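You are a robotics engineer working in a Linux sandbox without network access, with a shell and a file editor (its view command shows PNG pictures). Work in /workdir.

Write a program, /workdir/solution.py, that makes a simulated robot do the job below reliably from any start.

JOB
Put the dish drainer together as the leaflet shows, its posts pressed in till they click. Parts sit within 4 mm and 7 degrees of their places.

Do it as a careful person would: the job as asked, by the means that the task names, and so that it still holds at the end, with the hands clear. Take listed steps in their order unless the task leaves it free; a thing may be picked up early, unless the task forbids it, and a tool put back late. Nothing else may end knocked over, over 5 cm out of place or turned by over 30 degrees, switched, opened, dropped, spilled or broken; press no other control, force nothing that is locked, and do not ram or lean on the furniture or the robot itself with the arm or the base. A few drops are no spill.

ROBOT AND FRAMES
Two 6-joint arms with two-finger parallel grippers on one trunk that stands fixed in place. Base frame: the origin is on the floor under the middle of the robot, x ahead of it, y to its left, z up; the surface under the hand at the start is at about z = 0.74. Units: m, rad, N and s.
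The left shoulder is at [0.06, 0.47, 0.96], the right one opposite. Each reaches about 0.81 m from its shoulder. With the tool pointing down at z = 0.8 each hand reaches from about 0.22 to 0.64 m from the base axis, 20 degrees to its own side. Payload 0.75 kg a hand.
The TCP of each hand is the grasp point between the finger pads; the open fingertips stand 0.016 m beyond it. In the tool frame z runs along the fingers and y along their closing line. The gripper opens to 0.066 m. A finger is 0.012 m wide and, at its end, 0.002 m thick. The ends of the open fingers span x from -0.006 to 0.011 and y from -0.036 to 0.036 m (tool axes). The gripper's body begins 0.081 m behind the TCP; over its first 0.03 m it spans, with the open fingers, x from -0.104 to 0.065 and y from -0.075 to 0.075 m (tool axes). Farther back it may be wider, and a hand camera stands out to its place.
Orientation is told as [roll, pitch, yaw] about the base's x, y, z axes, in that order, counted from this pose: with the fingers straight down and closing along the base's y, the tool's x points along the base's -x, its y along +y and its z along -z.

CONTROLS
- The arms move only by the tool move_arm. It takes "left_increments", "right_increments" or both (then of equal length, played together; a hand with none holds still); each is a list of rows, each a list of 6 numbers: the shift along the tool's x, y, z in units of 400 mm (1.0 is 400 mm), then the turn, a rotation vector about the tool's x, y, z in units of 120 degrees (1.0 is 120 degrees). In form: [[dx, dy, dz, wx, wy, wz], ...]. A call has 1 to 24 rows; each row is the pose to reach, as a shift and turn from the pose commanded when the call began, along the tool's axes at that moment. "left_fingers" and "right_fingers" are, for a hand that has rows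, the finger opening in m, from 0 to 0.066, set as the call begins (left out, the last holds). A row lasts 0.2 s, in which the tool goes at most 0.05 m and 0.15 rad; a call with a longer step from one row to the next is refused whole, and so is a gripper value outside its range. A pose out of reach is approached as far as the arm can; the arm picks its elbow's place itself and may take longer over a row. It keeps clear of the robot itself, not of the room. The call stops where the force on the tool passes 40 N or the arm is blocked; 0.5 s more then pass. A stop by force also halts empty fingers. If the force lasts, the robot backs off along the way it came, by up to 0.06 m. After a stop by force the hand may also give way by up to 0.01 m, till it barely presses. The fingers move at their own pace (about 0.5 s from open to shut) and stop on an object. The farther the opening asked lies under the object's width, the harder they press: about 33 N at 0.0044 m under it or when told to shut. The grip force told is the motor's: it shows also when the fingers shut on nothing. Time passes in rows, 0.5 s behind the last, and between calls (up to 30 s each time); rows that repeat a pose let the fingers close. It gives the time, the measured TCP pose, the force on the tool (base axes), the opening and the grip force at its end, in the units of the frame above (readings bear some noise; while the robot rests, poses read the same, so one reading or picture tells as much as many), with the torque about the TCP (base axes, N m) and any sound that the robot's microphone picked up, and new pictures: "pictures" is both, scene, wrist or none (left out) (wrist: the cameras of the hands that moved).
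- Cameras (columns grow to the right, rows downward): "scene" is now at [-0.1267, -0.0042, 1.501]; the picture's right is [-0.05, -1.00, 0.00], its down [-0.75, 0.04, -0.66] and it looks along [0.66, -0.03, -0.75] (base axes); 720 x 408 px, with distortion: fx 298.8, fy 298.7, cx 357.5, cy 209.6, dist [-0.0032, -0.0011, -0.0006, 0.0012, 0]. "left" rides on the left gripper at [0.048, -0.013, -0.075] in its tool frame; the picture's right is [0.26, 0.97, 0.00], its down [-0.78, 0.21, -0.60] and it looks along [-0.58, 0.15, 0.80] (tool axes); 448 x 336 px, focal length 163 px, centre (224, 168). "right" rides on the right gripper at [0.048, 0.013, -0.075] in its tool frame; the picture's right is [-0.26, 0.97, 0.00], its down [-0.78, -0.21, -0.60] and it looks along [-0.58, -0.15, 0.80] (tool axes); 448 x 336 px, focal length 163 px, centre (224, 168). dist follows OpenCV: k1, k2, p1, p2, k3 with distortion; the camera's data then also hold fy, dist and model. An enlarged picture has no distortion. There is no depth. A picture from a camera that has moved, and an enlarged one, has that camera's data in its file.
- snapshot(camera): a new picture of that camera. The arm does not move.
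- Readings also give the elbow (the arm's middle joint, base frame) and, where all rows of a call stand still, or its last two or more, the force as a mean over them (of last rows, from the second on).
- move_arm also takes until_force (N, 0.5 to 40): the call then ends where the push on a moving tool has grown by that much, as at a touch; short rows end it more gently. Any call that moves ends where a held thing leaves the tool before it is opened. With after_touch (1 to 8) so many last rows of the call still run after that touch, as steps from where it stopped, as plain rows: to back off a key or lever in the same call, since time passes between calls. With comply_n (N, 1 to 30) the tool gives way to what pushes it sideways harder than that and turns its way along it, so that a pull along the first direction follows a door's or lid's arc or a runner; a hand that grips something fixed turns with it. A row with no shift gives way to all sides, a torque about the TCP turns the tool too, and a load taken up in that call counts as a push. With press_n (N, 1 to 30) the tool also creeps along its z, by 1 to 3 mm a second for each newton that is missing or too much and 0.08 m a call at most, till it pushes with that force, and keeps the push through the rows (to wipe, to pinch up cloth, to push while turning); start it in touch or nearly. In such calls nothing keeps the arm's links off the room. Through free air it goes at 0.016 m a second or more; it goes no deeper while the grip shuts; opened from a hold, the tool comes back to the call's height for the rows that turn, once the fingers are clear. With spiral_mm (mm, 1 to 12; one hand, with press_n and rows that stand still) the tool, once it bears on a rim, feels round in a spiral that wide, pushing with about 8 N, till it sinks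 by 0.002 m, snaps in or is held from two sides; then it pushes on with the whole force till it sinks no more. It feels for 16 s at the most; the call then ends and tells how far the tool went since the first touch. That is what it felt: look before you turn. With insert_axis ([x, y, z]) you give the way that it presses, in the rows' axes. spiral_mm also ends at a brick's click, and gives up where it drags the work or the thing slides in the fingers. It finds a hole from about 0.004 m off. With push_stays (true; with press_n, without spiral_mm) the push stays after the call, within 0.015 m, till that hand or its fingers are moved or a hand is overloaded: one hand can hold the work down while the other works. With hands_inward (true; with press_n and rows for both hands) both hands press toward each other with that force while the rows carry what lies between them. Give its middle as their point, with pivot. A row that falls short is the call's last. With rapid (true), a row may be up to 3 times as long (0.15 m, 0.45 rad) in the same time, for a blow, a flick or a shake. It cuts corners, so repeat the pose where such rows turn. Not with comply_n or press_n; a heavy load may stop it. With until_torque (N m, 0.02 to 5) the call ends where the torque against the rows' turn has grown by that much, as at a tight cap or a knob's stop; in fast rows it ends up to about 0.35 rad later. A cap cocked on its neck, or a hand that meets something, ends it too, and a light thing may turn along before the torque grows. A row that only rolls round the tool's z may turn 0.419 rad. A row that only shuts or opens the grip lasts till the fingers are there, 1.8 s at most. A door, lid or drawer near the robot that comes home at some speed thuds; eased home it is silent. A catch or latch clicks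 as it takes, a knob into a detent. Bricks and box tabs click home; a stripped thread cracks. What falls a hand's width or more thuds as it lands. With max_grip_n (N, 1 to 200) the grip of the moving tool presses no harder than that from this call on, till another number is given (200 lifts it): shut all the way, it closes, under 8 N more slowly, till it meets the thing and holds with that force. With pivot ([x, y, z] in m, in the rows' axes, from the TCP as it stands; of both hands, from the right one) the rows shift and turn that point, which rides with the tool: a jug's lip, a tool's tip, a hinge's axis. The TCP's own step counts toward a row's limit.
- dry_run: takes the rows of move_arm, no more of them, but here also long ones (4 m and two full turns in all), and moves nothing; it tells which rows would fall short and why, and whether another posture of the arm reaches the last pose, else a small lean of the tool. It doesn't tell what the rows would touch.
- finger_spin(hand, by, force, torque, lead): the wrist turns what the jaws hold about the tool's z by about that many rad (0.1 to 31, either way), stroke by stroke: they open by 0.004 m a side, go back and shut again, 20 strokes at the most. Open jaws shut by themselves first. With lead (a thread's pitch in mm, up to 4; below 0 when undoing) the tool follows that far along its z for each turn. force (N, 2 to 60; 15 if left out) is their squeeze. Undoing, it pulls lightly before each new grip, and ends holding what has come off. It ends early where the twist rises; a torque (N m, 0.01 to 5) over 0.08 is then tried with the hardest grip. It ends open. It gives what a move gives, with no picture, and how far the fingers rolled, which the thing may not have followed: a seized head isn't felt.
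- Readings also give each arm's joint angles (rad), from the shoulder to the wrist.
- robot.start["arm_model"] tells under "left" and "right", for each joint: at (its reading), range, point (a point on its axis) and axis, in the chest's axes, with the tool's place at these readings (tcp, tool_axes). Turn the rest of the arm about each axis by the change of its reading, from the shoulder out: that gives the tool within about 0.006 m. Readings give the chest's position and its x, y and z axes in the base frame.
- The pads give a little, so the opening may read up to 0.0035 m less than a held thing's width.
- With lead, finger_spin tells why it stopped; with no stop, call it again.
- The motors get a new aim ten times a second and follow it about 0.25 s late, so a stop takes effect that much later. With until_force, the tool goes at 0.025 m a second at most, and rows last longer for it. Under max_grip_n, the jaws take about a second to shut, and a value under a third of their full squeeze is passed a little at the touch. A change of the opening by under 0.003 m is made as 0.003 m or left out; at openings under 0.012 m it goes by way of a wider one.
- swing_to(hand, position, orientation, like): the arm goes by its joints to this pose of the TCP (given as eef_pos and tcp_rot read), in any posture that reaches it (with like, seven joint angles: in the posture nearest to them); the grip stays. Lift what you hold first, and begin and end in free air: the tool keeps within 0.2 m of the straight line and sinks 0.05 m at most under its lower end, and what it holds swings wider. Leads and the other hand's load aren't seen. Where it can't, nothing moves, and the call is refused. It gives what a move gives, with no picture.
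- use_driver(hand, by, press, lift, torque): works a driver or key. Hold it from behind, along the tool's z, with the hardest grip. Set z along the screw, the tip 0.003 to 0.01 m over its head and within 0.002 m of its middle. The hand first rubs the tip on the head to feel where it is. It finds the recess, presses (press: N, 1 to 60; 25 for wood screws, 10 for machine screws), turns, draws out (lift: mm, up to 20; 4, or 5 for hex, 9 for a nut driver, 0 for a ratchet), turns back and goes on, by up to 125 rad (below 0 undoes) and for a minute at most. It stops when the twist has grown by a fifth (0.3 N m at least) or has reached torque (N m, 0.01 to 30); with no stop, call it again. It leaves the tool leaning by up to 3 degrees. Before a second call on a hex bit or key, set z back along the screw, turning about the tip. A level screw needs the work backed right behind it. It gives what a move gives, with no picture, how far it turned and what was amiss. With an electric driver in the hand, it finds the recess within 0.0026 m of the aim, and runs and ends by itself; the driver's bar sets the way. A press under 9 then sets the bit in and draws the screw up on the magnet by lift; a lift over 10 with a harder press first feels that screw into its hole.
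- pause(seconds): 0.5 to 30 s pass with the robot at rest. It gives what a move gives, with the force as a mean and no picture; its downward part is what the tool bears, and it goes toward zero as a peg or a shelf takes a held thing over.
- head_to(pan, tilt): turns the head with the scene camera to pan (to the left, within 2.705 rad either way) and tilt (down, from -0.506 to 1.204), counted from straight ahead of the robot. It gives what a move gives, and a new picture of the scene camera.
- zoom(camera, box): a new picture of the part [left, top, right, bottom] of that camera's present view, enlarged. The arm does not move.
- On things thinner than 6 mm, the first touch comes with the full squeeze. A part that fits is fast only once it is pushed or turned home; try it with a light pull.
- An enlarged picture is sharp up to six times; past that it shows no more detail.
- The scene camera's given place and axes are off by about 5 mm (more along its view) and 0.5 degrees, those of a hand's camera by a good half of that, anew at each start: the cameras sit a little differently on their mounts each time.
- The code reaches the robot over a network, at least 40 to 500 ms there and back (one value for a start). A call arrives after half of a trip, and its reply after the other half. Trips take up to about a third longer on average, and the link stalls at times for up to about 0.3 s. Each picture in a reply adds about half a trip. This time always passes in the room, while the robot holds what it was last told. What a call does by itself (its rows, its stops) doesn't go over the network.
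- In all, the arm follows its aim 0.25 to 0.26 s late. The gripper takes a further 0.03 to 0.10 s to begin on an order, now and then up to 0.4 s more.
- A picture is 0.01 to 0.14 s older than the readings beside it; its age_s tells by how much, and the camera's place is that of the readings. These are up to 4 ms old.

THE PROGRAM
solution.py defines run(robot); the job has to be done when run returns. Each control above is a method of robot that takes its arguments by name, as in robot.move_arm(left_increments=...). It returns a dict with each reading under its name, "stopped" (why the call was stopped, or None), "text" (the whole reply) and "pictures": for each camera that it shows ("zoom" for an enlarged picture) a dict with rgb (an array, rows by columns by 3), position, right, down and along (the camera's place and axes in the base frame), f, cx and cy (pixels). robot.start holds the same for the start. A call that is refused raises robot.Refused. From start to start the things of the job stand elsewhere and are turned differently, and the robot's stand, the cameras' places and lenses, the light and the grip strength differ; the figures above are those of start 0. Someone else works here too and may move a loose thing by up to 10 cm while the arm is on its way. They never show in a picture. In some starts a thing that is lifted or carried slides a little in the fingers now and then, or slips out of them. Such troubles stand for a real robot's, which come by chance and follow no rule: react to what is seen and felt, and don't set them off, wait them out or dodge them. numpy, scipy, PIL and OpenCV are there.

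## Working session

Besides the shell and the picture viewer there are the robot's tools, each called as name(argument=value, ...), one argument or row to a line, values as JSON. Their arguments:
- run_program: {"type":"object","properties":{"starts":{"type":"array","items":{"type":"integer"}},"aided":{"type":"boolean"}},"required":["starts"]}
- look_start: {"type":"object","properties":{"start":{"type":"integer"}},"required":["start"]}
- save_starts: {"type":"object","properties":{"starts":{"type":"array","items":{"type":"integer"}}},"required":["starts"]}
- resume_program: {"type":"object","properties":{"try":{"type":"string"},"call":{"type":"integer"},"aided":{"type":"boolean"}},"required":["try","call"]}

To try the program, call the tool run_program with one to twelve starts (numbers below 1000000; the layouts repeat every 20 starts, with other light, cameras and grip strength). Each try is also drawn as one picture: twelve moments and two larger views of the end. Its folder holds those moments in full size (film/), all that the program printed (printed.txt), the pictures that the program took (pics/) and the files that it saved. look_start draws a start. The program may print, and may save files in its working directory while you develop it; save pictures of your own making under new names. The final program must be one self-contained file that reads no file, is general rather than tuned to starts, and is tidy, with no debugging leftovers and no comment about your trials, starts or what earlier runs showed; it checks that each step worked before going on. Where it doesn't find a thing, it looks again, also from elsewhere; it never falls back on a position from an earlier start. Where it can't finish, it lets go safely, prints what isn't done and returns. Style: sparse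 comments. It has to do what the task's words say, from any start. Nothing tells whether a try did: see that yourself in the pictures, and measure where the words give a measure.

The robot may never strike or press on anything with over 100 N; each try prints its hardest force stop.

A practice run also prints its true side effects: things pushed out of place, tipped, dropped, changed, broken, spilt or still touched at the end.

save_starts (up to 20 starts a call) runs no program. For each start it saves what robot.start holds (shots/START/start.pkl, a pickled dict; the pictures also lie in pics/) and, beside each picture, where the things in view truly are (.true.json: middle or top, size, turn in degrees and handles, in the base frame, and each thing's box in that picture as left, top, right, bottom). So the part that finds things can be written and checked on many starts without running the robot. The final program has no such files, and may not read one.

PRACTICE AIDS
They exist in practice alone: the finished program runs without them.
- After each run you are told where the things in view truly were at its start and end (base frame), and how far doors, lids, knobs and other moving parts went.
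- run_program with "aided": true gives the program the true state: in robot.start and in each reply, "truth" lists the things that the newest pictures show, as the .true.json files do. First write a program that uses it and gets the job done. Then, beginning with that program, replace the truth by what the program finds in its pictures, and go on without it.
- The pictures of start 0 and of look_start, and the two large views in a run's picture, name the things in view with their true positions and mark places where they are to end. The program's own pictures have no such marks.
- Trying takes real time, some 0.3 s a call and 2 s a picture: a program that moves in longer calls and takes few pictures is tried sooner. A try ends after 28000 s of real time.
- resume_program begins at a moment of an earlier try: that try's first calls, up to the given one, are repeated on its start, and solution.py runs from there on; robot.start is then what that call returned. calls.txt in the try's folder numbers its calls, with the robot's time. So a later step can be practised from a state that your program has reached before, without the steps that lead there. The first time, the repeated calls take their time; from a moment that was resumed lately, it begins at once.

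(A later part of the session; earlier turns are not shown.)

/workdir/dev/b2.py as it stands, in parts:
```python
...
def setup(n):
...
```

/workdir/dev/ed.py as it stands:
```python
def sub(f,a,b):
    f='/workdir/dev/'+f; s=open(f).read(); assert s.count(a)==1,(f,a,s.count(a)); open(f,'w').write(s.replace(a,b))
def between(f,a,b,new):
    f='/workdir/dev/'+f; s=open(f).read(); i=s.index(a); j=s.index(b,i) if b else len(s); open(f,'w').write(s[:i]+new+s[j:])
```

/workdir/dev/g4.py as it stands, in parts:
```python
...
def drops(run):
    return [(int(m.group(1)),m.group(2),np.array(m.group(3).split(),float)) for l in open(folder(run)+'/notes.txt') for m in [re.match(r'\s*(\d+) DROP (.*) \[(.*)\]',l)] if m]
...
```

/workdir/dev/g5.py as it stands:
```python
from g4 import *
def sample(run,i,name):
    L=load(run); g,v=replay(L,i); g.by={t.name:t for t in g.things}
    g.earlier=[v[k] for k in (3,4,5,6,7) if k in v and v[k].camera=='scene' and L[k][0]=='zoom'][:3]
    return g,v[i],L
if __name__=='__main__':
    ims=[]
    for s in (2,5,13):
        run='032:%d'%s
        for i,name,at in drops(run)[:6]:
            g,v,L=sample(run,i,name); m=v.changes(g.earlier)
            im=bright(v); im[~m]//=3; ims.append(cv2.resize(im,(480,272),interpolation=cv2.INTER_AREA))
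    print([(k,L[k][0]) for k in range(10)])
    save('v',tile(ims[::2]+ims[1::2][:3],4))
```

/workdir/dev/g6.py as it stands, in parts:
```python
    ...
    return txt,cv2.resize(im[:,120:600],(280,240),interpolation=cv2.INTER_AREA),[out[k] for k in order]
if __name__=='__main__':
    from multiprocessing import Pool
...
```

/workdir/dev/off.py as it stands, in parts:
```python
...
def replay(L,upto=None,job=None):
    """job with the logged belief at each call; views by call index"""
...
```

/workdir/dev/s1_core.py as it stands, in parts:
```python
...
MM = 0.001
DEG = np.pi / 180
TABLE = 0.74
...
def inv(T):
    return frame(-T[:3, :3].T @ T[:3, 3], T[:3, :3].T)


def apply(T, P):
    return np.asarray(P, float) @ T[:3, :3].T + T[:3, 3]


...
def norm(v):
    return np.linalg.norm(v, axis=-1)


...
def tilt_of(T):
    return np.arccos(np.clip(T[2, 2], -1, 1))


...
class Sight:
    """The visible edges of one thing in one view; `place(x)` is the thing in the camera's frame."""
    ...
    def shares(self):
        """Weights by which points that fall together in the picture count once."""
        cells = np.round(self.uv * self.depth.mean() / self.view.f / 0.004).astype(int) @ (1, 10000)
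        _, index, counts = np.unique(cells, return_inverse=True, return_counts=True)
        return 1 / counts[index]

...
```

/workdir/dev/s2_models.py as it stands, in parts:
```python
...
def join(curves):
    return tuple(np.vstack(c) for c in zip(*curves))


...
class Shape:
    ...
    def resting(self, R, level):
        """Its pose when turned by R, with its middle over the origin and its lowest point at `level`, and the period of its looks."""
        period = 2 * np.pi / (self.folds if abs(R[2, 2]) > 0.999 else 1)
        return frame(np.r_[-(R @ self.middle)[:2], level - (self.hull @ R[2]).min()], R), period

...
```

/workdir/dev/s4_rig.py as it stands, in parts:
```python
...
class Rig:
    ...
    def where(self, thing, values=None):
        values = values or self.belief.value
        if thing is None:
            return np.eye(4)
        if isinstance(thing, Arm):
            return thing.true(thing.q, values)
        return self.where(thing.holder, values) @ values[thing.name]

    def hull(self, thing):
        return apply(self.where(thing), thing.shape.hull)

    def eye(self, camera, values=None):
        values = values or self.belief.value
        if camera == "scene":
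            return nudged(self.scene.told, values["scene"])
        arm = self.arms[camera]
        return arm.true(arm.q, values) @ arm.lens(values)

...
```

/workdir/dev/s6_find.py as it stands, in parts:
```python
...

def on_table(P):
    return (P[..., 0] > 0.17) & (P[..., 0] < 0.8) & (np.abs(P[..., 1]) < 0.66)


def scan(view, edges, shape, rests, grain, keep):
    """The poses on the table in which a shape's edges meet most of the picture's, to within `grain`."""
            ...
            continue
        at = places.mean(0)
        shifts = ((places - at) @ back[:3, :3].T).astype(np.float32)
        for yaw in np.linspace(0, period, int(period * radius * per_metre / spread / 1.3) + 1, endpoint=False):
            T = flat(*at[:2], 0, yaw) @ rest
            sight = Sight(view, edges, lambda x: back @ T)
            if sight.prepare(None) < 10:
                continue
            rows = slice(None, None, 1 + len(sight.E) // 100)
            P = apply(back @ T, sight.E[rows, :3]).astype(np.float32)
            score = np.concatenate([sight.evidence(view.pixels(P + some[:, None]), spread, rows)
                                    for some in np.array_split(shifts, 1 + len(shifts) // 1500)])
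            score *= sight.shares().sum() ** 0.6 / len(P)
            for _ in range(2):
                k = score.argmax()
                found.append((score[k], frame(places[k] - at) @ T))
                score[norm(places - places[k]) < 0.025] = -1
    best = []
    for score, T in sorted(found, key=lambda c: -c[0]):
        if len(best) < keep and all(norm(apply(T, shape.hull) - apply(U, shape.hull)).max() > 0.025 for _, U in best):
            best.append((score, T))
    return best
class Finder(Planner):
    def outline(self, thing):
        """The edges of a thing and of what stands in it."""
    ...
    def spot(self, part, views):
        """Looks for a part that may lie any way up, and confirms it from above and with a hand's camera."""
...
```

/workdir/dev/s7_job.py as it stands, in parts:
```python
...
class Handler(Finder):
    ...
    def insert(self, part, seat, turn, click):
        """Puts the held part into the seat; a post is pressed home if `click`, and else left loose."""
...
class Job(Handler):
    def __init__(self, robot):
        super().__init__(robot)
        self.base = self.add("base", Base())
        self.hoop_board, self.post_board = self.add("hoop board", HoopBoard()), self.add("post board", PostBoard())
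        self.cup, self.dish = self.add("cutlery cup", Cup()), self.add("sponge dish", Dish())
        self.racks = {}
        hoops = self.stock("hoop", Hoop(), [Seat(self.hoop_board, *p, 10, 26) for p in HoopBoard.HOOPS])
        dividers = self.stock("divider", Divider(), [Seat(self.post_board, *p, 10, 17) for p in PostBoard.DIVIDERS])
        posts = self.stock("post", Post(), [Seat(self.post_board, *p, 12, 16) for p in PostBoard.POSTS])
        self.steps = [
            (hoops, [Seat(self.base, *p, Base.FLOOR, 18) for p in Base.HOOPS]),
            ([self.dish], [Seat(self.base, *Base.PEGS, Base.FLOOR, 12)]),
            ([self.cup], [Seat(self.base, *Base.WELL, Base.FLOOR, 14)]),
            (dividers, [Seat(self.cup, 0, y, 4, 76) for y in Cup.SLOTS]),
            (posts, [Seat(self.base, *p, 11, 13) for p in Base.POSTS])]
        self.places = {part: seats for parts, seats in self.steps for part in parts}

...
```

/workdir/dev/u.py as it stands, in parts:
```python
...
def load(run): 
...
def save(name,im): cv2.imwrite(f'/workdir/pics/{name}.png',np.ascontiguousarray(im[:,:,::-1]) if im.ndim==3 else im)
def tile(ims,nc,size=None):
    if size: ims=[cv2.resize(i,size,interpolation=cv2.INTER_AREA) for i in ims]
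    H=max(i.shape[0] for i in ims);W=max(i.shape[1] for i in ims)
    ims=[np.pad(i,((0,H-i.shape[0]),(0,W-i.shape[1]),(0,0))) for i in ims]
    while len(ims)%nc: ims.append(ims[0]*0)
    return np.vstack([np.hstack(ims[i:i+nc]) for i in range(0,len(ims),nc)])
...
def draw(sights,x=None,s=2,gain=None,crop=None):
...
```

```bash
cd /workdir/dev; cat off.py; ls ../runs/034_start141 | head -30; ls ../runs/034_start141/pics | head -12; ls ../runs | wc -l; df -h /workdir | tail -1
```

```text
# offline helpers: exec the program parts into one namespace
import pickle,glob,sys,numpy as np,cv2,time
from u import folder,load,pics,save,tile,draw,indexed
src=''.join(open('/workdir/dev/'+f).read() for f in ('s1_core.py','s2_models.py','s3_belief.py','s4_rig.py','s5_plan.py','s6_find.py','s7_job.py','d_log.py'))
open('/tmp/prog.py','w').write(src); exec(compile(src,'/tmp/prog.py','exec'),globals())
np.set_printoptions(precision=2,suppress=True,linewidth=200)
class Fake:
    def __init__(s,start): s.start=start
def replay(L,upto=None,job=None):
    """job with the logged belief at each call; views by call index"""
    g=job or Job(Fake(L[0][2])); out={}; by={t.name:t for t in g.things}; by.update(g.arms)
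    for i,(n,k,r,v) in enumerate(L):
        if upto is not None and i>upto: break
        if 'left_eef_pos' in r: g.take(r)
        if v:
            g.belief.value.update(v[0])
            for name,(h,kn) in v[1].items(): by[name].holder=by.get(h); by[name].known=kn
        if 'scene' in r.get('pictures',{}): g.scene=View(r['pictures']['scene'])
        for c,p in r.get('pictures',{}).items():
            out[i if i else c]=g.view(k['camera'] if c=='zoom' else c,p)
    return g,out
def overlay(g,view,things,s=2):
    view.pose=g.eye(view.camera); S=[]
    for t in things:
        T=inv(view.pose)@g.where(t); S.append(Sight(view,t.shape.visible,lambda x,T=T:T,g.blockers(view,[t])))
    return draw(S,np.zeros(1),s)
def bright(v,s=1):
    im=v.rgb.astype(float); im=255*(im/np.percentile(im,99.5)).clip(0,1)**0.65
    return cv2.resize(im.astype(np.uint8),None,fx=s,fy=s,interpolation=cv2.INTER_CUBIC)
def gba(fits,keys,iters=4,reach=2,prior=2.):
    for it in range(iters):
        H=np.eye(len(keys))/prior**2; g=np.zeros(len(keys)); back=[]
        for f in fits:
            f.refine((reach,reach))
            As=[];Bs=[];ds=[];ws=[]
            for s in f.seen():
                A=(s.jacobian(f.x,f.sigma)*s.normal[:,:,None]).sum(1)
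                T=s.place(f.x); eye=inv(T)[:3,3]; idx=s.E[:,11].astype(int)
                B=np.zeros((len(A),len(keys)))
                for j,k in enumerate(keys):
                    G[k]+=1e-3; E=s.raw(eye); G[k]-=1e-3
                    B[:,j]=((s.view.pixels(apply(T,E[idx,:3]))-s.uv)*s.normal).sum(1)/1e-3
                d,c=s.offsets(reach); As.append(A);Bs.append(B);ds.append(d);ws.append(c/(1+(d/(.4*reach))**2)**2)
            if not As: continue
            A,B,d,w=np.vstack(As),np.vstack(Bs),np.concatenate(ds),np.concatenate(ws)
            Haa=np.linalg.inv(A.T@(A*w[:,None])+np.eye(A.shape[1])); Hab=A.T@(B*w[:,None])
            back.append((f,Haa@Hab))
            H+=B.T@(B*w[:,None])-Hab.T@Haa@Hab; g+=B.T@(w*d)-Hab.T@Haa@(A.T@(w*d)-f.x/np.where(f.sigma>0,f.sigma,1))
        dz=np.linalg.solve(H,g)
        for f,M in back: f.x=f.x-(M@dz)*f.sigma
        for k,z in zip(keys,dz): G[k]+=z
    sd=np.sqrt(np.diag(np.linalg.inv(H)))
    print(' '.join('%s=%.2f(%.2f)'%(k,G[k],s) for k,s in zip(keys,sd)),'support',np.array([f.support for f in fits]))
def multi(views,shape,T0,sig,others=(),vs=(0.7,0.25)):
    def vis(eye):
        E=indexed(shape.edges)(eye)
        return E if isinstance(shape,Hoop) else E[~hidden(eye,E[:,:3],shape.solids)]
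    S=[]
    for k,v in enumerate(views):
        s=Sight(v,vis,lambda x,k=k,v=v:inv(nudged(v.pose,x[6+6*k:12+6*k]))@nudged(T0,x[:6]),placed(inv(v.pose),list(v.solids)+list(others)))
        s.raw=shape.edges; S.append(s)
    f=Fit(S,np.r_[sig,np.concatenate([spread_of(*vs) if v.camera!='scene' else spread_of(.5,.05) for v in views])])
    f.T=lambda: nudged(T0,f.x[:6])
    return f
def tp(t): return flat(*t['centre'][:2],t['foot_top_z'][0],t['yaw']*DEG)
def at_call(run,idx,_c={}):
    """job (belief as updated after the looks) and view at an absolute call index; handles resumed runs"""
    d=folder(run)
    if _c.get('run')!=run: _c.update(run=run,L=load(run))
    L=_c['L']; f=sorted(glob.glob(d+'/state_*.pkl'),key=lambda s:int(s.split('_')[-1][:-4]))
    o=int(f[0].split('_')[-1][:-4]) if 'arm_model' not in L[0][2] or L[0][2].get('clock',0)>0 else 0
    i=idx-o; g,V=replay([('x',{},{},None)]+L[1:],i,_U(open(f[0],'rb')).load()) if o else replay(L,i)
    j=next((k for k in range(i+1,len(L)) if L[k][0]!='zoom'),len(L)-1); g.belief.value.update(L[j][3][0])
    g.by={t.name:t for t in g.things}; g.by.update(g.arms)
    for name,(h,kn) in L[j][3][1].items(): g.by[name].holder=g.by.get(h); g.by[name].known=kn
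    v=V.get(i)
    if v: v.pose=g.eye(v.camera)
    return g,v
calls.txt
film
film.png
log.pkl
notes.txt
pics
printed.txt
solution.py
state_101.pkl
state_145.pkl
state_173.pkl
state_209.pkl
state_237.pkl
state_276.pkl
state_301.pkl
state_335.pkl
state_361.pkl
state_400.pkl
state_41.pkl
state_425.pkl
state_456.pkl
state_469.pkl
state_504.pkl
state_519.pkl
state_555.pkl
state_578.pkl
state_615.pkl
state_638.pkl
state_673.pkl
state_700.pkl
000_left.json
000_left.png
000_right.json
000_right.png
000_scene.json
000_scene.png
005_scene.json
005_scene.png
006_zoom.json
006_zoom.png
007_zoom.json
007_zoom.png
82
/dev/vda        252G  8.5G   73G  11% /
```

```bash
cd /workdir/dev; cat u.py | head -60; cat > k1.py <<'E'
from off import *
L=load('034:141'); g,V=replay(L,8)
print([(i,L[i][0],L[i][1]) for i in range(9)][4:])
save('v',tile([V[i].rgb for i in (5,6,7)]+[V[4].rgb if 4 in V else V[5].rgb],2))
print(V.keys())
E
python k1.py
```

```text
import pickle,numpy as np,cv2,sys
from x_lib import *
np.set_printoptions(precision=4,suppress=True,linewidth=200)
def folder(r):
    import glob
    a,_,b=r.partition(':'); return sorted(glob.glob('/workdir/runs/%s_start%s'%(a,b or '*')))[0]
def load(run): 
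    import glob
    L=pickle.load(open(folder(run)+'/log.pkl','rb')); d=folder(run)
    F=sorted(glob.glob(d+'/pics/*.png'),key=lambda f:int(f.split('/')[-1].split('_')[0]))
    for e in L[:0:-1]:
        for c,p in list(e[2].get('pictures',{}).items()):
            f=F.pop(); assert f.endswith(c+'.png')
            if 'rgb' not in p: e[2]['pictures'][c]=Lazy(p,f)
    return L
class Lazy(dict):
    def __init__(s,p,f): super().__init__(p); s.f=f
    def __missing__(s,k):
        assert k=='rgb'; return cv2.imread(s.f)[:,:,::-1].copy()
def pics(L): return [(i,n,c,p) for i,(n,k,r,_) in enumerate(L) for c,p in r.get('pictures',{}).items()]
def bp(p,uv,z):
    uv=np.atleast_2d(uv).astype(float)
    d=p['along']+np.outer((uv[:,0]-p['cx'])/p['f'],p['right'])+np.outer((uv[:,1]-p['cy'])/p['f'],p['down'])
    return p['position']+d*((z-p['position'][2])/d[:,2])[:,None]
def save(name,im): cv2.imwrite(f'/workdir/pics/{name}.png',np.ascontiguousarray(im[:,:,::-1]) if im.ndim==3 else im)
def tile(ims,nc,size=None):
    if size: ims=[cv2.resize(i,size,interpolation=cv2.INTER_AREA) for i in ims]
    H=max(i.shape[0] for i in ims);W=max(i.shape[1] for i in ims)
    ims=[np.pad(i,((0,H-i.shape[0]),(0,W-i.shape[1]),(0,0))) for i in ims]
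    while len(ims)%nc: ims.append(ims[0]*0)
    return np.vstack([np.hstack(ims[i:i+nc]) for i in range(0,len(ims),nc)])
from s1_core import *
def draw(sights,x=None,s=2,gain=None,crop=None):
    sights=sights if isinstance(sights,list) else [sights]
    v=sights[0].view
    im=v.rgb.astype(float); 
    im=255*(im/np.percentile(im,99.5)).clip(0,1)**0.65
    im=cv2.resize(im.astype(np.uint8),None,fx=s,fy=s,interpolation=cv2.INTER_CUBIC)
    for q in sights:
        if x is not None: 
            if not q.prepare(x): continue
        d,c=q.offsets(1.5)
        for uv,dd,cc in zip(q.uv,d,c):
            col=(0,255,0) if cc>0.4 and abs(dd)<1.2 else (255,0,0)
            cv2.circle(im,(int(round(((uv[0]+.5)*s-.5)*4)),int(round(((uv[1]+.5)*s-.5)*4))),4,col,-1,cv2.LINE_AA,2)
    return im
def fingers(w):
    return [solid(np.vstack([corners((-.008,s*(w/2-.002),.019),(.013,s*(w/2+.005),.018)),corners((-.016,s*(w/2-.002),-.06),(.024,s*(w/2+.045),-.059))])) for s in(1,-1)]
def indexed(fn):
    def g(eye):
        E=fn(eye); return np.c_[E,np.arange(len(E))]
    return g
def geom_ba(fits,efn,G,keys,iters=4,reach=2,prior=.002):
    """fits: Fit objects whose sights use efn(eye,G)."""
    for it in range(iters):
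        H=np.eye(len(keys))/prior**2; g=np.zeros(len(keys))
        for f in fits:
            f.refine((reach,reach))
            As=[];Bs=[];ds=[];ws=[]
            for s in f.seen():
[(4, 'head_to', {'pan': 0.0, 'tilt': 0.95}), (5, 'zoom', {'camera': 'scene', 'box': [106.2, 129.5, 341.3, 262.7]}), (6, 'zoom', {'camera': 'scene', 'box': [239.6, 129.5, 474.7, 262.7]}), (7, 'zoom', {'camera': 'scene', 'box': [373.1, 129.6, 608.2, 262.8]}), (8, 'zoom', {'camera': 'scene', 'box': [459.2, 181.6, 590.1, 255.8]})]
dict_keys(['scene', 'right', 'left', 4, 5, 6, 7, 8])
```

View /workdir/pics/v.png

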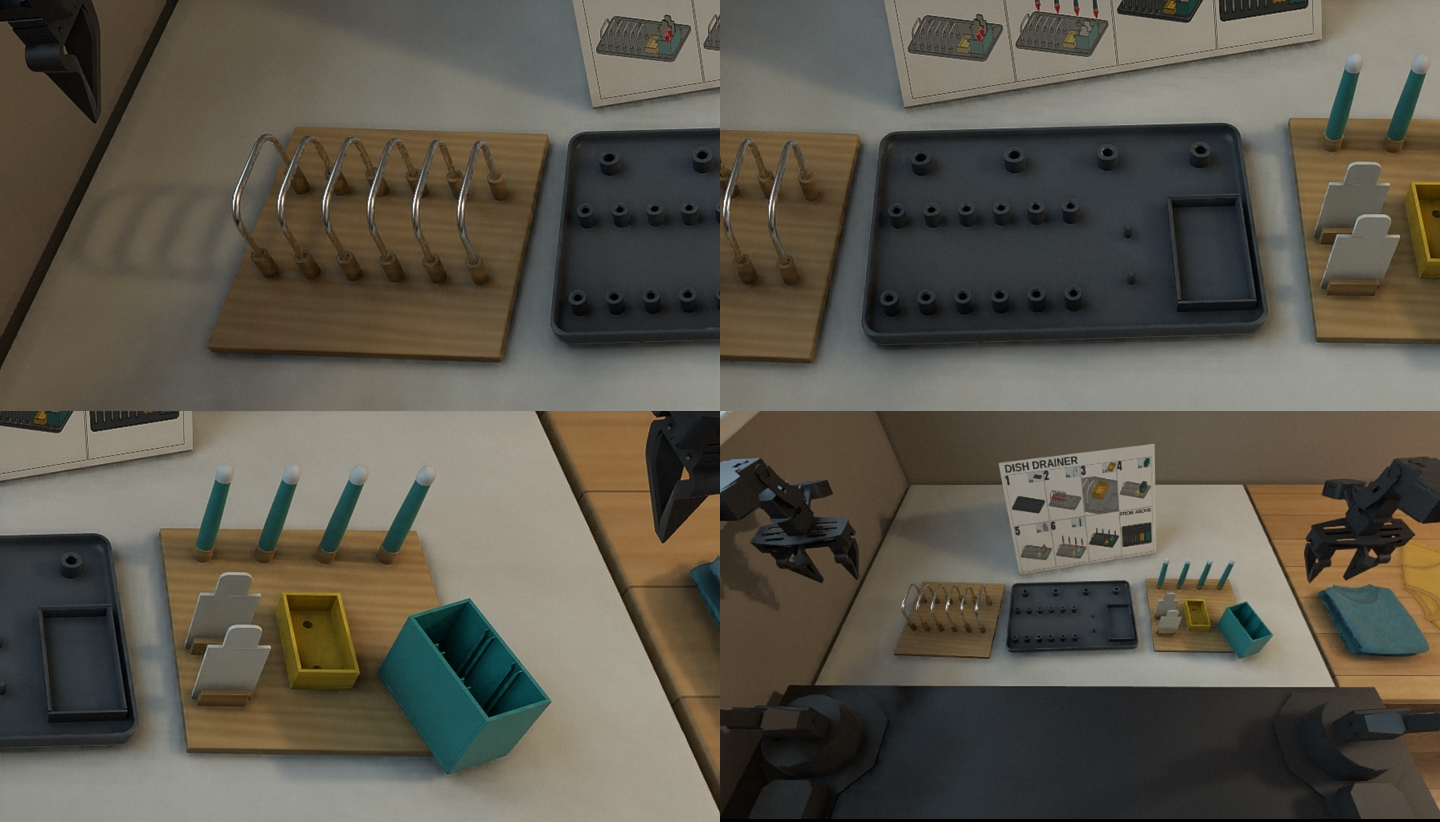

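```bash
cd /workdir/dev; cat > k2.py <<'E'
# survey benchmark on the overview pictures of earlier tries
from off import *
import off,b2,os
def cases():
    out=[]
    for d in sorted(glob.glob('/workdir/runs/0*_start*')):
        r,s=os.path.basename(d).split('_start')
        if not os.path.exists(d+'/log.pkl') or not os.path.exists(d+'/pics/007_zoom.png') or os.path.exists(f'/tmp/ov_{r}_{s}.no'): continue
        f=f'/tmp/ov_{r}_{s}.pkl'
        if not os.path.exists(f):
            try:
                L=load(f'{r}:{s}')
                assert L[0][2].get('clock',0)==0 and L[4][0]=='head_to' and all(L[i][0]=='zoom' for i in (5,6,7))
                L=[(n,k,{**r_,'pictures':{c:{**p,'rgb':p['rgb']} for c,p in r_.get('pictures',{}).items()}},None) for n,k,r_,v in L[:8]]
                pickle.dump(L,open(f,'wb'))
            except Exception as e:
                open(f'/tmp/ov_{r}_{s}.no','w'); continue
        out.append((r,int(s),f))
    return out
def case(f,s):
    L=pickle.load(open(f,'rb')); g,V=replay(L,7); t=b2.setup(s%20)
    return g,[V[5],V[6],V[7]],t
def err(shape,T,U): return min(norm(apply(T@S,shape.hull)-apply(U,shape.hull)).max() for S in shape.turns)
NAMES=('base','cup','post_board','dish','hoop_board')
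if __name__=='__main__':
    C=cases(); print(len(C)); k,n=int(sys.argv[1]),int(sys.argv[2])
    for r,s,f in C[k::n]:
        g,views,t=case(f,s); row=[]
        for name in sys.argv[3].split(','):
            th=getattr(g,name); U=t.where(getattr(t,name)); shape=th.shape
            rest=shape.resting(np.eye(3),TABLE if shape.floors else TABLE+0.007)
            t0=time.time()
            rough=sorted(((*hit,view) for view in views for hit in scan(view,g.outline(th),shape,[rest],0.006,12)),key=lambda c:-c[0])
            good=[i for i,c in enumerate(rough) if err(shape,c[1],U)<0.035]; bad=[c[0] for c in rough if err(shape,c[1],U)>0.06]
            row.append('%s %s %.1f/%.1f %.1fs'%(name,good[:1],rough[good[0]][0] if good else 0,bad[0] if bad else 0,time.time()-t0))
        print(r,s,' | '.join(row),flush=True)
E
python - <<'E'
import sys; sys.argv=['x']; sys.path.insert(0,'/workdir/dev')
import os; os.chdir('/workdir/dev')
import k2; print(len(k2.cases()))
E
(python k2.py 0 2 base > /tmp/a0.txt &  python k2.py 1 2 base > /tmp/a1.txt; wait); cat /tmp/a0.txt /tmp/a1.txt | sort | paste - - | column -t
```

```text
26bash: column: command not found
```

```bash
cd /workdir/dev; cat /tmp/a0.txt /tmp/a1.txt | sort | paste - -; ls ../runs | tr '\n' ' '; python - <<'E'
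import sys; sys.argv=['x']; sys.path.insert(0,'/workdir/dev')
from off import *
for r in ('024','026','027','028','029','030'):
    try:
        L=load(r); print(r,[(n,k.get('camera')) for n,k,_,_ in L[:9]])
    except Exception as e: print(r,e)
E
```

```text
031 84 base [5] 12.0/12.4 2.6s	031 87 base [0] 12.1/11.2 2.5s
031 90 base [0] 12.1/11.6 2.5s	031 99 base [0] 11.8/11.7 2.5s
032 1 base [2] 12.1/12.6 2.8s	032 13 base [3] 12.2/12.9 2.7s
032 2 base [1] 12.0/12.2 3.2s	032 4 base [5] 11.8/12.2 3.1s
032 5 base [0] 11.6/10.2 3.1s	032 9 base [0] 15.4/12.1 3.2s
033 101 base [4] 11.9/12.6 3.0s	033 102 base [0] 12.6/12.3 3.1s
033 103 base [0] 12.7/12.4 3.0s	033 106 base [1] 12.0/12.4 2.9s
033 108 base [2] 12.2/12.6 3.0s	033 112 base [8] 11.1/12.9 2.9s
033 116 base [2] 11.8/12.1 3.0s	033 120 base [4] 12.1/12.6 2.8s
034 106 base [1] 12.0/12.3 2.7s	034 124 base [9] 11.5/12.9 3.1s
034 127 base [0] 12.2/11.1 3.0s	034 129 base [0] 15.5/14.2 3.1s
034 135 base [6] 11.1/12.8 3.2s	034 138 base [5] 12.0/12.6 2.9s
034 141 base [7] 11.4/12.8 3.3s	034 71 base [0] 12.1/11.8 3.3s
26	26
002_start1 003_start3 004_start3 005_start14 005_start2 006_start10 007_start14 008_start14 009_start14 010_start14 011_start14 012_start3 013_start3 014_start14 015_start14 016_start14 017_start14 018_start14 019_start14 020_start14 021_start14 022_start0 022_start1 022_start10 022_start7 023_start20 023_start24 023_start25 023_start27 023_start29 023_start33 023_start35 023_start38 024_start46 024_start47 024_start48 024_start50 024_start51 024_start52 024_start56 024_start57 024_start58 024_start59 025_start50 026_start50 027_start50 028_start50 029_start50 030_start44 030_start55 030_start67 030_start70 030_start71 030_start77 030_start78 030_start79 031_start84 031_start87 031_start90 031_start99 032_start1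 032_start13 032_start2 032_start4 032_start5 032_start9 033_start101 033_start102 033_start103 033_start106 033_start108 033_start112 033_start116 033_start120 034_start106 034_start124 034_start127 034_start129 034_start135 034_start138 034_start141 034_start71 024 [('start', None), ('move_arm', None), ('head_to', None), ('zoom', 'scene'), ('zoom', 'scene'), ('zoom', 'scene'), ('zoom', 'scene'), ('zoom', 'scene'), ('zoom', 'scene')]
026 [Errno 2] No such file or directory: '/workdir/runs/026_start50/log.pkl'
027 [Errno 2] No such file or directory: '/workdir/runs/027_start50/log.pkl'
028 [Errno 2] No such file or directory: '/workdir/runs/028_start50/log.pkl'
029 [Errno 2] No such file or directory: '/workdir/runs/029_start50/log.pkl'
030 [('start', None), ('move_arm', None), ('head_to', None), ('zoom', 'scene'), ('zoom', 'scene'), ('zoom', 'scene'), ('zoom', 'scene'), ('zoom', 'scene'), ('zoom', 'scene')]
```

```bash
cd /workdir/dev; python - <<'E'
from ed import *
sub('s6_find.py','''            rows = slice(None, None, 1 + len(sight.E) // 100)
            P = apply(back @ T, sight.E[rows, :3]).astype(np.float32)
''','''            rows = np.unique((sight.uv // (CELL * spread)) @ (1, 10000), return_index=True)[1]
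            P = apply(back @ T, sight.E[rows, :3]).astype(np.float32)
''')
sub('s6_find.py','''            score *= sight.shares().sum() ** 0.6 / len(P)
''','''            score /= len(P) ** POW
''')
sub('s6_find.py','def on_table(P):','''CELL,POW=1.0,0.4
def on_table(P):''')
sub('k2.py',"    C=cases(); print(len(C)); k,n","    for a in sys.argv[4:]: exec(a,vars(off))\n    C=cases(); k,n")
E
A=base,cup,post_board,dish,hoop_board; (python k2.py 0 2 $A > /tmp/a0.txt &  python k2.py 1 2 $A > /tmp/a1.txt; wait); cat /tmp/a0.txt /tmp/a1.txt | sort
```

```text
031 84 base [0] 7.1/5.9 3.1s | cup [0] 8.6/4.9 3.3s | post_board [0] 12.3/8.6 12.3s | dish [0] 7.5/4.8 1.9s | hoop_board [0] 12.6/9.2 9.7s
031 87 base [0] 7.2/5.6 3.1s | cup [0] 8.1/4.6 3.4s | post_board [0] 11.3/8.3 12.2s | dish [0] 7.4/4.6 1.8s | hoop_board [0] 14.1/10.2 9.6s
031 90 base [0] 7.5/5.8 3.5s | cup [0] 9.4/5.0 4.2s | post_board [0] 10.8/7.9 13.0s | dish [0] 7.4/4.5 2.0s | hoop_board [0] 14.1/9.9 8.2s
031 99 base [0] 7.3/6.0 3.5s | cup [0] 9.8/5.1 4.2s | post_board [0] 11.0/7.8 12.7s | dish [0] 7.3/4.6 2.0s | hoop_board [0] 14.1/9.9 8.5s
032 1 base [0] 7.2/5.6 3.2s | cup [0] 10.3/4.8 3.3s | post_board [0] 11.2/7.7 11.0s | dish [0] 7.8/4.3 1.7s | hoop_board [0] 13.3/9.1 8.1s
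032 13 base [0] 7.4/5.6 3.2s | cup [0] 6.3/4.5 3.6s | post_board [0] 11.9/7.7 11.2s | dish [0] 8.2/4.3 1.7s | hoop_board [0] 13.7/9.9 7.5s
032 2 base [0] 7.4/5.8 3.3s | cup [0] 7.2/4.7 3.7s | post_board [0] 12.5/7.0 11.4s | dish [0] 8.2/4.2 2.1s | hoop_board [0] 11.5/8.5 9.1s
032 4 base [0] 7.4/5.8 3.2s | cup [0] 8.7/4.8 3.6s | post_board [0] 12.8/8.9 10.5s | dish [0] 7.2/5.1 1.7s | hoop_board [0] 12.4/10.0 9.3s
032 5 base [0] 7.1/5.8 3.9s | cup [0] 8.3/4.7 4.2s | post_board [0] 10.8/7.9 12.6s | dish [0] 8.6/4.9 1.7s | hoop_board [0] 12.3/9.3 8.7s
032 9 base [0] 7.7/6.2 4.0s | cup [0] 9.7/5.1 4.3s | post_board [0] 11.1/8.6 12.9s | dish [0] 7.7/4.2 1.9s | hoop_board [0] 13.2/9.4 8.9s
033 101 base [0] 6.9/5.9 3.7s | cup [0] 10.1/4.9 4.1s | post_board [0] 11.7/8.4 11.5s | dish [0] 7.3/4.4 1.5s | hoop_board [0] 13.4/9.7 7.6s
033 102 base [0] 7.6/6.0 3.7s | cup [0] 6.9/4.6 4.1s | post_board [0] 12.0/6.9 11.5s | dish [0] 8.1/4.4 1.5s | hoop_board [0] 12.0/8.7 7.3s
033 103 base [0] 7.5/5.8 3.3s | cup [0] 9.3/5.6 3.5s | post_board [0] 12.5/8.7 10.6s | dish [0] 7.3/4.6 1.7s | hoop_board [0] 13.4/9.4 8.0s
033 106 base [0] 7.4/6.0 3.1s | cup [0] 10.8/4.9 3.4s | post_board [0] 11.6/7.7 10.5s | dish [0] 8.4/4.7 1.5s | hoop_board [0] 13.5/9.3 7.5s
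033 108 base [0] 7.2/5.8 3.6s | cup [0] 5.9/4.8 3.9s | post_board [0] 11.7/7.8 12.4s | dish [0] 7.5/4.1 2.0s | hoop_board [0] 13.6/9.6 8.6s
033 112 base [0] 7.2/5.5 3.8s | cup [0] 10.1/4.8 4.0s | post_board [0] 12.7/8.2 12.5s | dish [0] 7.5/4.9 1.9s | hoop_board [0] 13.5/9.7 8.6s
033 116 base [0] 7.4/5.6 3.6s | cup [0] 11.5/5.2 4.0s | post_board [0] 11.2/7.8 11.4s | dish [0] 5.7/4.4 1.7s | hoop_board [0] 13.4/9.8 7.8s
033 120 base [0] 7.3/5.9 3.6s | cup [0] 7.9/5.2 3.9s | post_board [0] 12.4/8.8 11.7s | dish [0] 7.7/4.5 1.5s | hoop_board [0] 13.5/9.7 7.5s
034 106 base [0] 7.4/6.0 3.3s | cup [0] 10.8/4.8 3.8s | post_board [0] 11.7/7.7 11.8s | dish [0] 8.4/4.8 1.6s | hoop_board [0] 13.6/9.3 7.4s
034 124 base [0] 7.1/5.6 3.1s | cup [0] 8.8/4.7 3.6s | post_board [0] 12.4/8.9 11.6s | dish [0] 7.5/4.9 1.5s | hoop_board [0] 12.6/9.3 7.3s
034 127 base [0] 6.8/5.8 3.2s | cup [0] 8.0/4.8 3.5s | post_board [0] 11.7/8.5 11.1s | dish [0] 7.0/4.9 1.6s | hoop_board [0] 13.3/9.6 6.7s
034 129 base [0] 8.0/6.0 3.0s | cup [0] 9.9/5.4 3.4s | post_board [0] 10.7/8.8 10.8s | dish [0] 7.9/4.5 1.7s | hoop_board [0] 12.9/9.3 7.6s
034 135 base [0] 7.2/5.7 2.9s | cup [0] 10.4/4.8 3.9s | post_board [0] 13.3/9.2 13.0s | dish [0] 7.6/5.1 2.0s | hoop_board [0] 12.8/10.1 8.5s
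034 138 base [0] 7.2/6.0 3.0s | cup [0] 10.4/5.6 3.6s | post_board [0] 12.1/8.4 13.0s | dish [0] 5.3/4.5 2.0s | hoop_board [0] 13.5/9.8 9.0s
034 141 base [0] 7.2/5.8 3.4s | cup [0] 10.7/4.7 3.8s | post_board [0] 11.9/7.7 12.4s | dish [0] 7.6/4.3 2.0s | hoop_board [0] 14.2/9.7 8.7s
034 71 base [0] 7.4/6.0 3.5s | cup [0] 6.2/4.7 3.8s | post_board [0] 11.8/7.6 12.5s | dish [0] 7.9/5.0 1.9s | hoop_board [0] 10.7/9.2 8.9s
```

```bash
cd /workdir/dev; cat g4.py; echo ------; cat g6.py
```

```text
from off import *
import re
def drops(run):
    return [(int(m.group(1)),m.group(2),np.array(m.group(3).split(),float)) for l in open(folder(run)+'/notes.txt') for m in [re.match(r'\s*(\d+) DROP (.*) \[(.*)\]',l)] if m]
if __name__=='__main__':
    ims=[]
    for s in (1,2,4,5,9,13):
        run='032:%d'%s; L=load(run)
        for i,name,at in drops(run):
            im=bright(View(L[i][2]['pictures']['zoom'])); im=cv2.resize(im[:,120:600],(280,240),interpolation=cv2.INTER_AREA)
            cv2.putText(im,'%d %s'%(s,name),(3,14),0,0.5,(255,0,0),1); ims.append(im)
    save('v',tile(ims,7))
    print(L[i][2]['truth'][:3])
------
from g5 import *
import off
def rests(shape):
    ways=[]
    for polar in np.arange(9)*np.pi/8:
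        n=int(np.ceil(16*np.sin(polar)/shape.folds-1e-6))
        for a in np.arange(max(n,1))*2*np.pi/shape.folds/max(n,1):
            ways.append((rot(polar*EY)@rot(a*EZ),2*np.pi if n else 2*np.pi/shape.folds))
    return [(frame((0,0,TABLE+0.01-(shape.hull@R[2]).min()),R),p) for R,p in ways]
def distinct(s):
    cells=np.round(s.uv*s.depth.mean()/s.view.f/0.004).astype(int)@(1,10000)
    _,k,n=np.unique(cells,return_inverse=True,return_counts=True)
    return 1/n[k]
def merit(f):
    return sum(((s.hits-0.35)*distinct(s)).sum() for s in f.sights if hasattr(s,'hits') and len(s.hits)==len(s.E) and len(s.E))
def scan2(view, edges, shape, rests, keep, grain=0.011):
    radius = norm(shape.hull - shape.middle).max()
    centre = view.on_level((view.w / 2, view.h / 2), TABLE)[0]
    per_metre = view.f / norm(centre - view.pose[:3, 3])
    spread = min((4, 8, 12, 16), key=lambda s: abs(np.log(s / per_metre / grain)))
    grid = np.mgrid[0:view.w:0.7 * spread, 0:view.h:0.7 * spread].reshape(2, -1).T
    back, found = inv(view.pose), []
    for rest, period in rests:
        middle = apply(rest, shape.middle)
        places = view.on_level(grid, middle[2])
        places = places[on_table(places) & (view.rays(grid)[:, 2] < -0.2)]
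        if not len(places):
            continue
        at = places.mean(0)
        shifts = ((places - at) @ back[:3, :3].T).astype(np.float32)
        for yaw in np.linspace(0, period, int(period * radius * per_metre / spread / 1.6) + 1, endpoint=False):
            T = flat(*at, yaw) @ frame(-middle) @ rest
            sight = Sight(view, edges, lambda x: back @ T)
            if sight.prepare(None) < 10:
                continue
            rows = slice(None, None, 1 + len(sight.E) // 70)
            P = apply(back @ T, sight.E[rows, :3]).astype(np.float32)
            score = np.concatenate([sight.evidence(view.pixels(P + some[:, None]), spread, rows)
                                    for some in np.array_split(shifts, 1 + len(shifts) // 1500)]) / len(P)
            score=score*distinct(sight).sum()**0.6
            for _ in range(2):
                k = score.argmax()
                found.append((score[k], frame(places[k] - at) @ T))
                score[norm(places - places[k]) < 0.025] = -1
    best = []
    for score, T in sorted(found, key=lambda c: -c[0]):
        if len(best) < keep and all(norm(apply(T, shape.hull) - apply(U, shape.hull)).max() > 0.025 for _, U in best):
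            best.append((score, T))
    return best
def fresh(g,view,thing):
    mask=view.changes(g.earlier) if view.camera=='scene' else np.ones((view.h,view.w),bool)
    mask=cv2.dilate(mask.astype(np.uint8),np.ones((5,5),np.uint8))
    if thing.name in g.first:
        cv2.fillConvexPoly(mask,cv2.convexHull(view.project(g.first[thing.name]).astype(np.int32)),1)
    for t in g.things:
        if t.known and t is not thing:
            T=inv(view.pose)@g.where(t); s=Sight(view,t.shape.visible,lambda x:T); s.prepare(None)
            for uv,n,z in zip(s.uv,s.normal,s.depth):
                d=n[::-1]*(1,-1)*0.002*view.f/z
                cv2.line(mask,(uv-d).round().astype(int).tolist(),(uv+d).round().astype(int).tolist(),0,3)
    return view.masked(mask)
def truths(L,i,name):
    key={'hoop':'plate hoop','post':'glass post','divi':'divider','spon':'sponge','cutl':'cutlery'}[name[:4]]
    return [t for t in L[i][2]['truth'] if key in t['name']]
def err(T,shape,ts):
    c=apply(T,shape.middle); t=min(ts,key=lambda t:norm(c-t['centre'])); return norm(c-t['centre'])/MM, tilt_of(T)/DEG-t['tilt'],t
def prep(run,i,name):
    L=load(run); g,v=replay(L,next((k for k in range(i+1,min(i+5,len(L))) if L[k][0]=='zoom' and L[k][1]['camera']!='scene'),i)); g.by={t.name:t for t in g.things}
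    g.earlier=[v[k] for k in (3,4,5,6,7) if k in v and v[k].camera=='scene' and L[k][0]=='zoom'][:3]
    g0,_=replay(L,40); g.first={t.name:g0.hull(t) for t in g0.things if t.holder is None and t.known}
    hv=next((v[k] for k in (i+1,i+2,i+3,i+4) if k in v and v[k].camera!='scene'),None)
    return g,v[i],hv,L
def one(a):
    run,i,name=a
    g,v,hv,L=prep(run,i,name); thing=g.by[name]; shape=thing.shape; t0=time.process_time()
    m=fresh(g,v,thing); rough=scan2(m,shape.visible,shape,rests(shape),16); t1=time.process_time(); ts=truths(L,i,name); out=[]
    for sc,T in rough:
        pose=lambda x,T=T: nudged(T@frame(shape.middle),x)@frame(-shape.middle)
        s=Sight(m,shape.visible,lambda x:inv(m.pose)@pose(x),g.blockers(m,[thing]))
        f=Fit([s],spread_of((8,8,10),10)).search([8,4,2],2000).refine()
        out.append((merit(f),f.support,f.count,sc,pose(f.x)))
    order=sorted(range(len(out)),key=lambda k:-out[k][0])
    txt='%s %s %d:'%(run[4:],name[:7],err(out[order[0]][4],shape,ts)[2]['tilt'])
    for k in order[:1]:
        e=err(out[k][4],shape,ts); txt+=' | #%d m%.0f s%.2f e%.0f t%.0f'%(k,out[k][0],out[k][1],e[0],e[1])
    two=[]; views=[m]+([fresh(g,hv,thing)] if hv else []); saved=g.belief.snapshot()
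    for j,k in enumerate(order[:8]):
        T=out[k][4]; ray=unit(T[:3,3]-v.pose[:3,3]); g.put(thing,T,np.zeros(6))
        cov=g.play(thing,3,7); cov[:3,:3]+=np.outer(ray,ray)*0.018**2
        f=g.match(views,thing,cov,4000); f.accept(); 
        f=g.match(views,thing,g.play(thing,2,3),1500); f.accept(); two.append((merit(f),f.support,j,g.where(thing))); g.belief.restore(saved)
    two.sort(key=lambda c:-c[0]); txt+=' ||'
    for c in two[:2]:
        e=err(c[3],shape,ts); txt+=' | #%d m%.0f s%.2f e%.0f t%.0f'%(c[2],c[0],c[1],e[0],e[1])
    v=hv or v; T=inv(v.pose)@two[0][3]; im=draw(Sight(v,shape.visible,lambda x:T),np.zeros(1),1); im=np.pad(cv2.resize(im,(480,411)),((0,0),(120,120),(0,0)))
    cv2.putText(im,run[4:]+' '+name,(125,24),0,0.8,(255,255,0),2)
    return txt,cv2.resize(im[:,120:600],(280,240),interpolation=cv2.INTER_AREA),[out[k] for k in order]
if __name__=='__main__':
    from multiprocessing import Pool
    cv2.setNumThreads(1)
    A=[('032:%d'%s,i,name) for s in (1,2,4,5,9,13) for i,name,at in drops('032:%d'%s)]
    R=Pool().map(one,A,1)
    for r in R: print(r[0])
    save('v',tile([r[1] for r in R],7)); pickle.dump((A,[r[2] for r in R]),open('/tmp/g6.pkl','wb'))
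```

```bash
cd /workdir/dev; cat > g7.py <<'E'
# fallen-part benchmark through the program's own spot()
from g4 import *
import off
def truths(L,i,name):
    key={'hoop':'plate hoop','post':'glass post','divi':'divider','spon':'sponge','cutl':'cutlery'}[name[:4]]
    return [t for t in L[i][2]['truth'] if key in t['name']]
def err(T,shape,ts):
    c=apply(T,shape.middle); t=min(ts,key=lambda t:norm(c-t['centre'])); return norm(c-t['centre'])/MM, tilt_of(T)/DEG-t['tilt'],t
def prep(run,i,name):
    L=load(run); g,v=replay(L,next((k for k in range(i+1,min(i+5,len(L))) if L[k][0]=='zoom' and L[k][1]['camera']!='scene'),i)); g.by={t.name:t for t in g.things}
    g.earlier=[v[k] for k in (3,4,5,6,7) if k in v and v[k].camera=='scene' and L[k][0]=='zoom'][:3]
    g0,_=replay(L,40)
    for t,t0 in zip(g.things,g0.things): t.first=g0.hull(t0) if t0.known else None
    hv=next((v[k] for k in (i+1,i+2,i+3,i+4) if k in v and v[k].camera!='scene'),None)
    return g,v[i],hv,L
def one(a):
    run,i,name=a
    g,v,hv,L=prep(run,i,name); thing=g.by[name]; shape=thing.shape; t0=time.process_time(); ts=truths(L,i,name)
    notes=[]; off.note=lambda *a:notes.append(a)
    g.peer=lambda *a:True; g.go=lambda *a:None; g.zoom=lambda c,*a:v if c=='scene' else hv or v
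    ok=g.spot(thing,[v]); e=err(g.where(thing),shape,ts)
    best=max([a[-1].merit for a in notes if a[0]=='  rival'] or [0])
    good=ok and e[0]<8 and min(abs(e[1]),abs(e[1]+2*e[2]['tilt']-180) if name[0] in 'hdp' else 99)<15
    w=hv or v; T=inv(g.eye(w.camera))@g.where(thing); im=draw(Sight(w,shape.visible,lambda x:T),np.zeros(1),1); im=cv2.resize(im,(280,240),interpolation=cv2.INTER_AREA)
    cv2.putText(im,run[4:]+' '+name,(5,16),0,0.5,(255,255,0),1)
    return '%s %s t%d %s m%.0f e%.0f t%.0f %.0fs'%(run[4:],name,e[2]['tilt'],'ok' if good else 'WRONG' if ok else 'none',best,e[0],e[1],time.process_time()-t0),im,good
if __name__=='__main__':
    from multiprocessing import Pool
    cv2.setNumThreads(1)
    for a in sys.argv[1:]: exec(a,vars(off))
    A=[('032:%d'%s,i,name) for s in (1,2,4,5,9,13) for i,name,at in drops('032:%d'%s)]
    R=Pool(2).map(one,A,1)
    print(sys.argv[1:],sum(r[2] for r in R),len(R),'|'.join(r[0] for r in R if not r[2]), 'time',np.mean([float(r[0].split()[-1][:-1]) for r in R]))
    save('v',tile([r[1] for r in R],7))
E
time python g7.py
```

```text
[] 30 42 2 post 1 t90 WRONG m33 e10 t-1 8s|4 hoop 1 t0 none m32 e129 t8 18s|4 sponge dish t12 WRONG m111 e13 t-1 19s|4 hoop 2 t1 none m15 e124 t1 17s|4 cutlery cup t7 WRONG m155 e9 t0 44s|5 sponge dish t162 WRONG m75 e13 t-2 17s|9 post 1 t90 WRONG m42 e20 t2 9s|9 divider 2 t90 WRONG m88 e9 t-0 12s|9 cutlery cup t0 WRONG m178 e10 t0 47s|13 divider 2 t32 none m9 e48 t-32 11s|13 hoop 1 t68 WRONG m56 e14 t8 18s|13 post 2 t0 WRONG m32 e12 t0 8s time 16.047619047619047
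real	6m5.974s
user	11m57.377s
sys	0m1.953s
```

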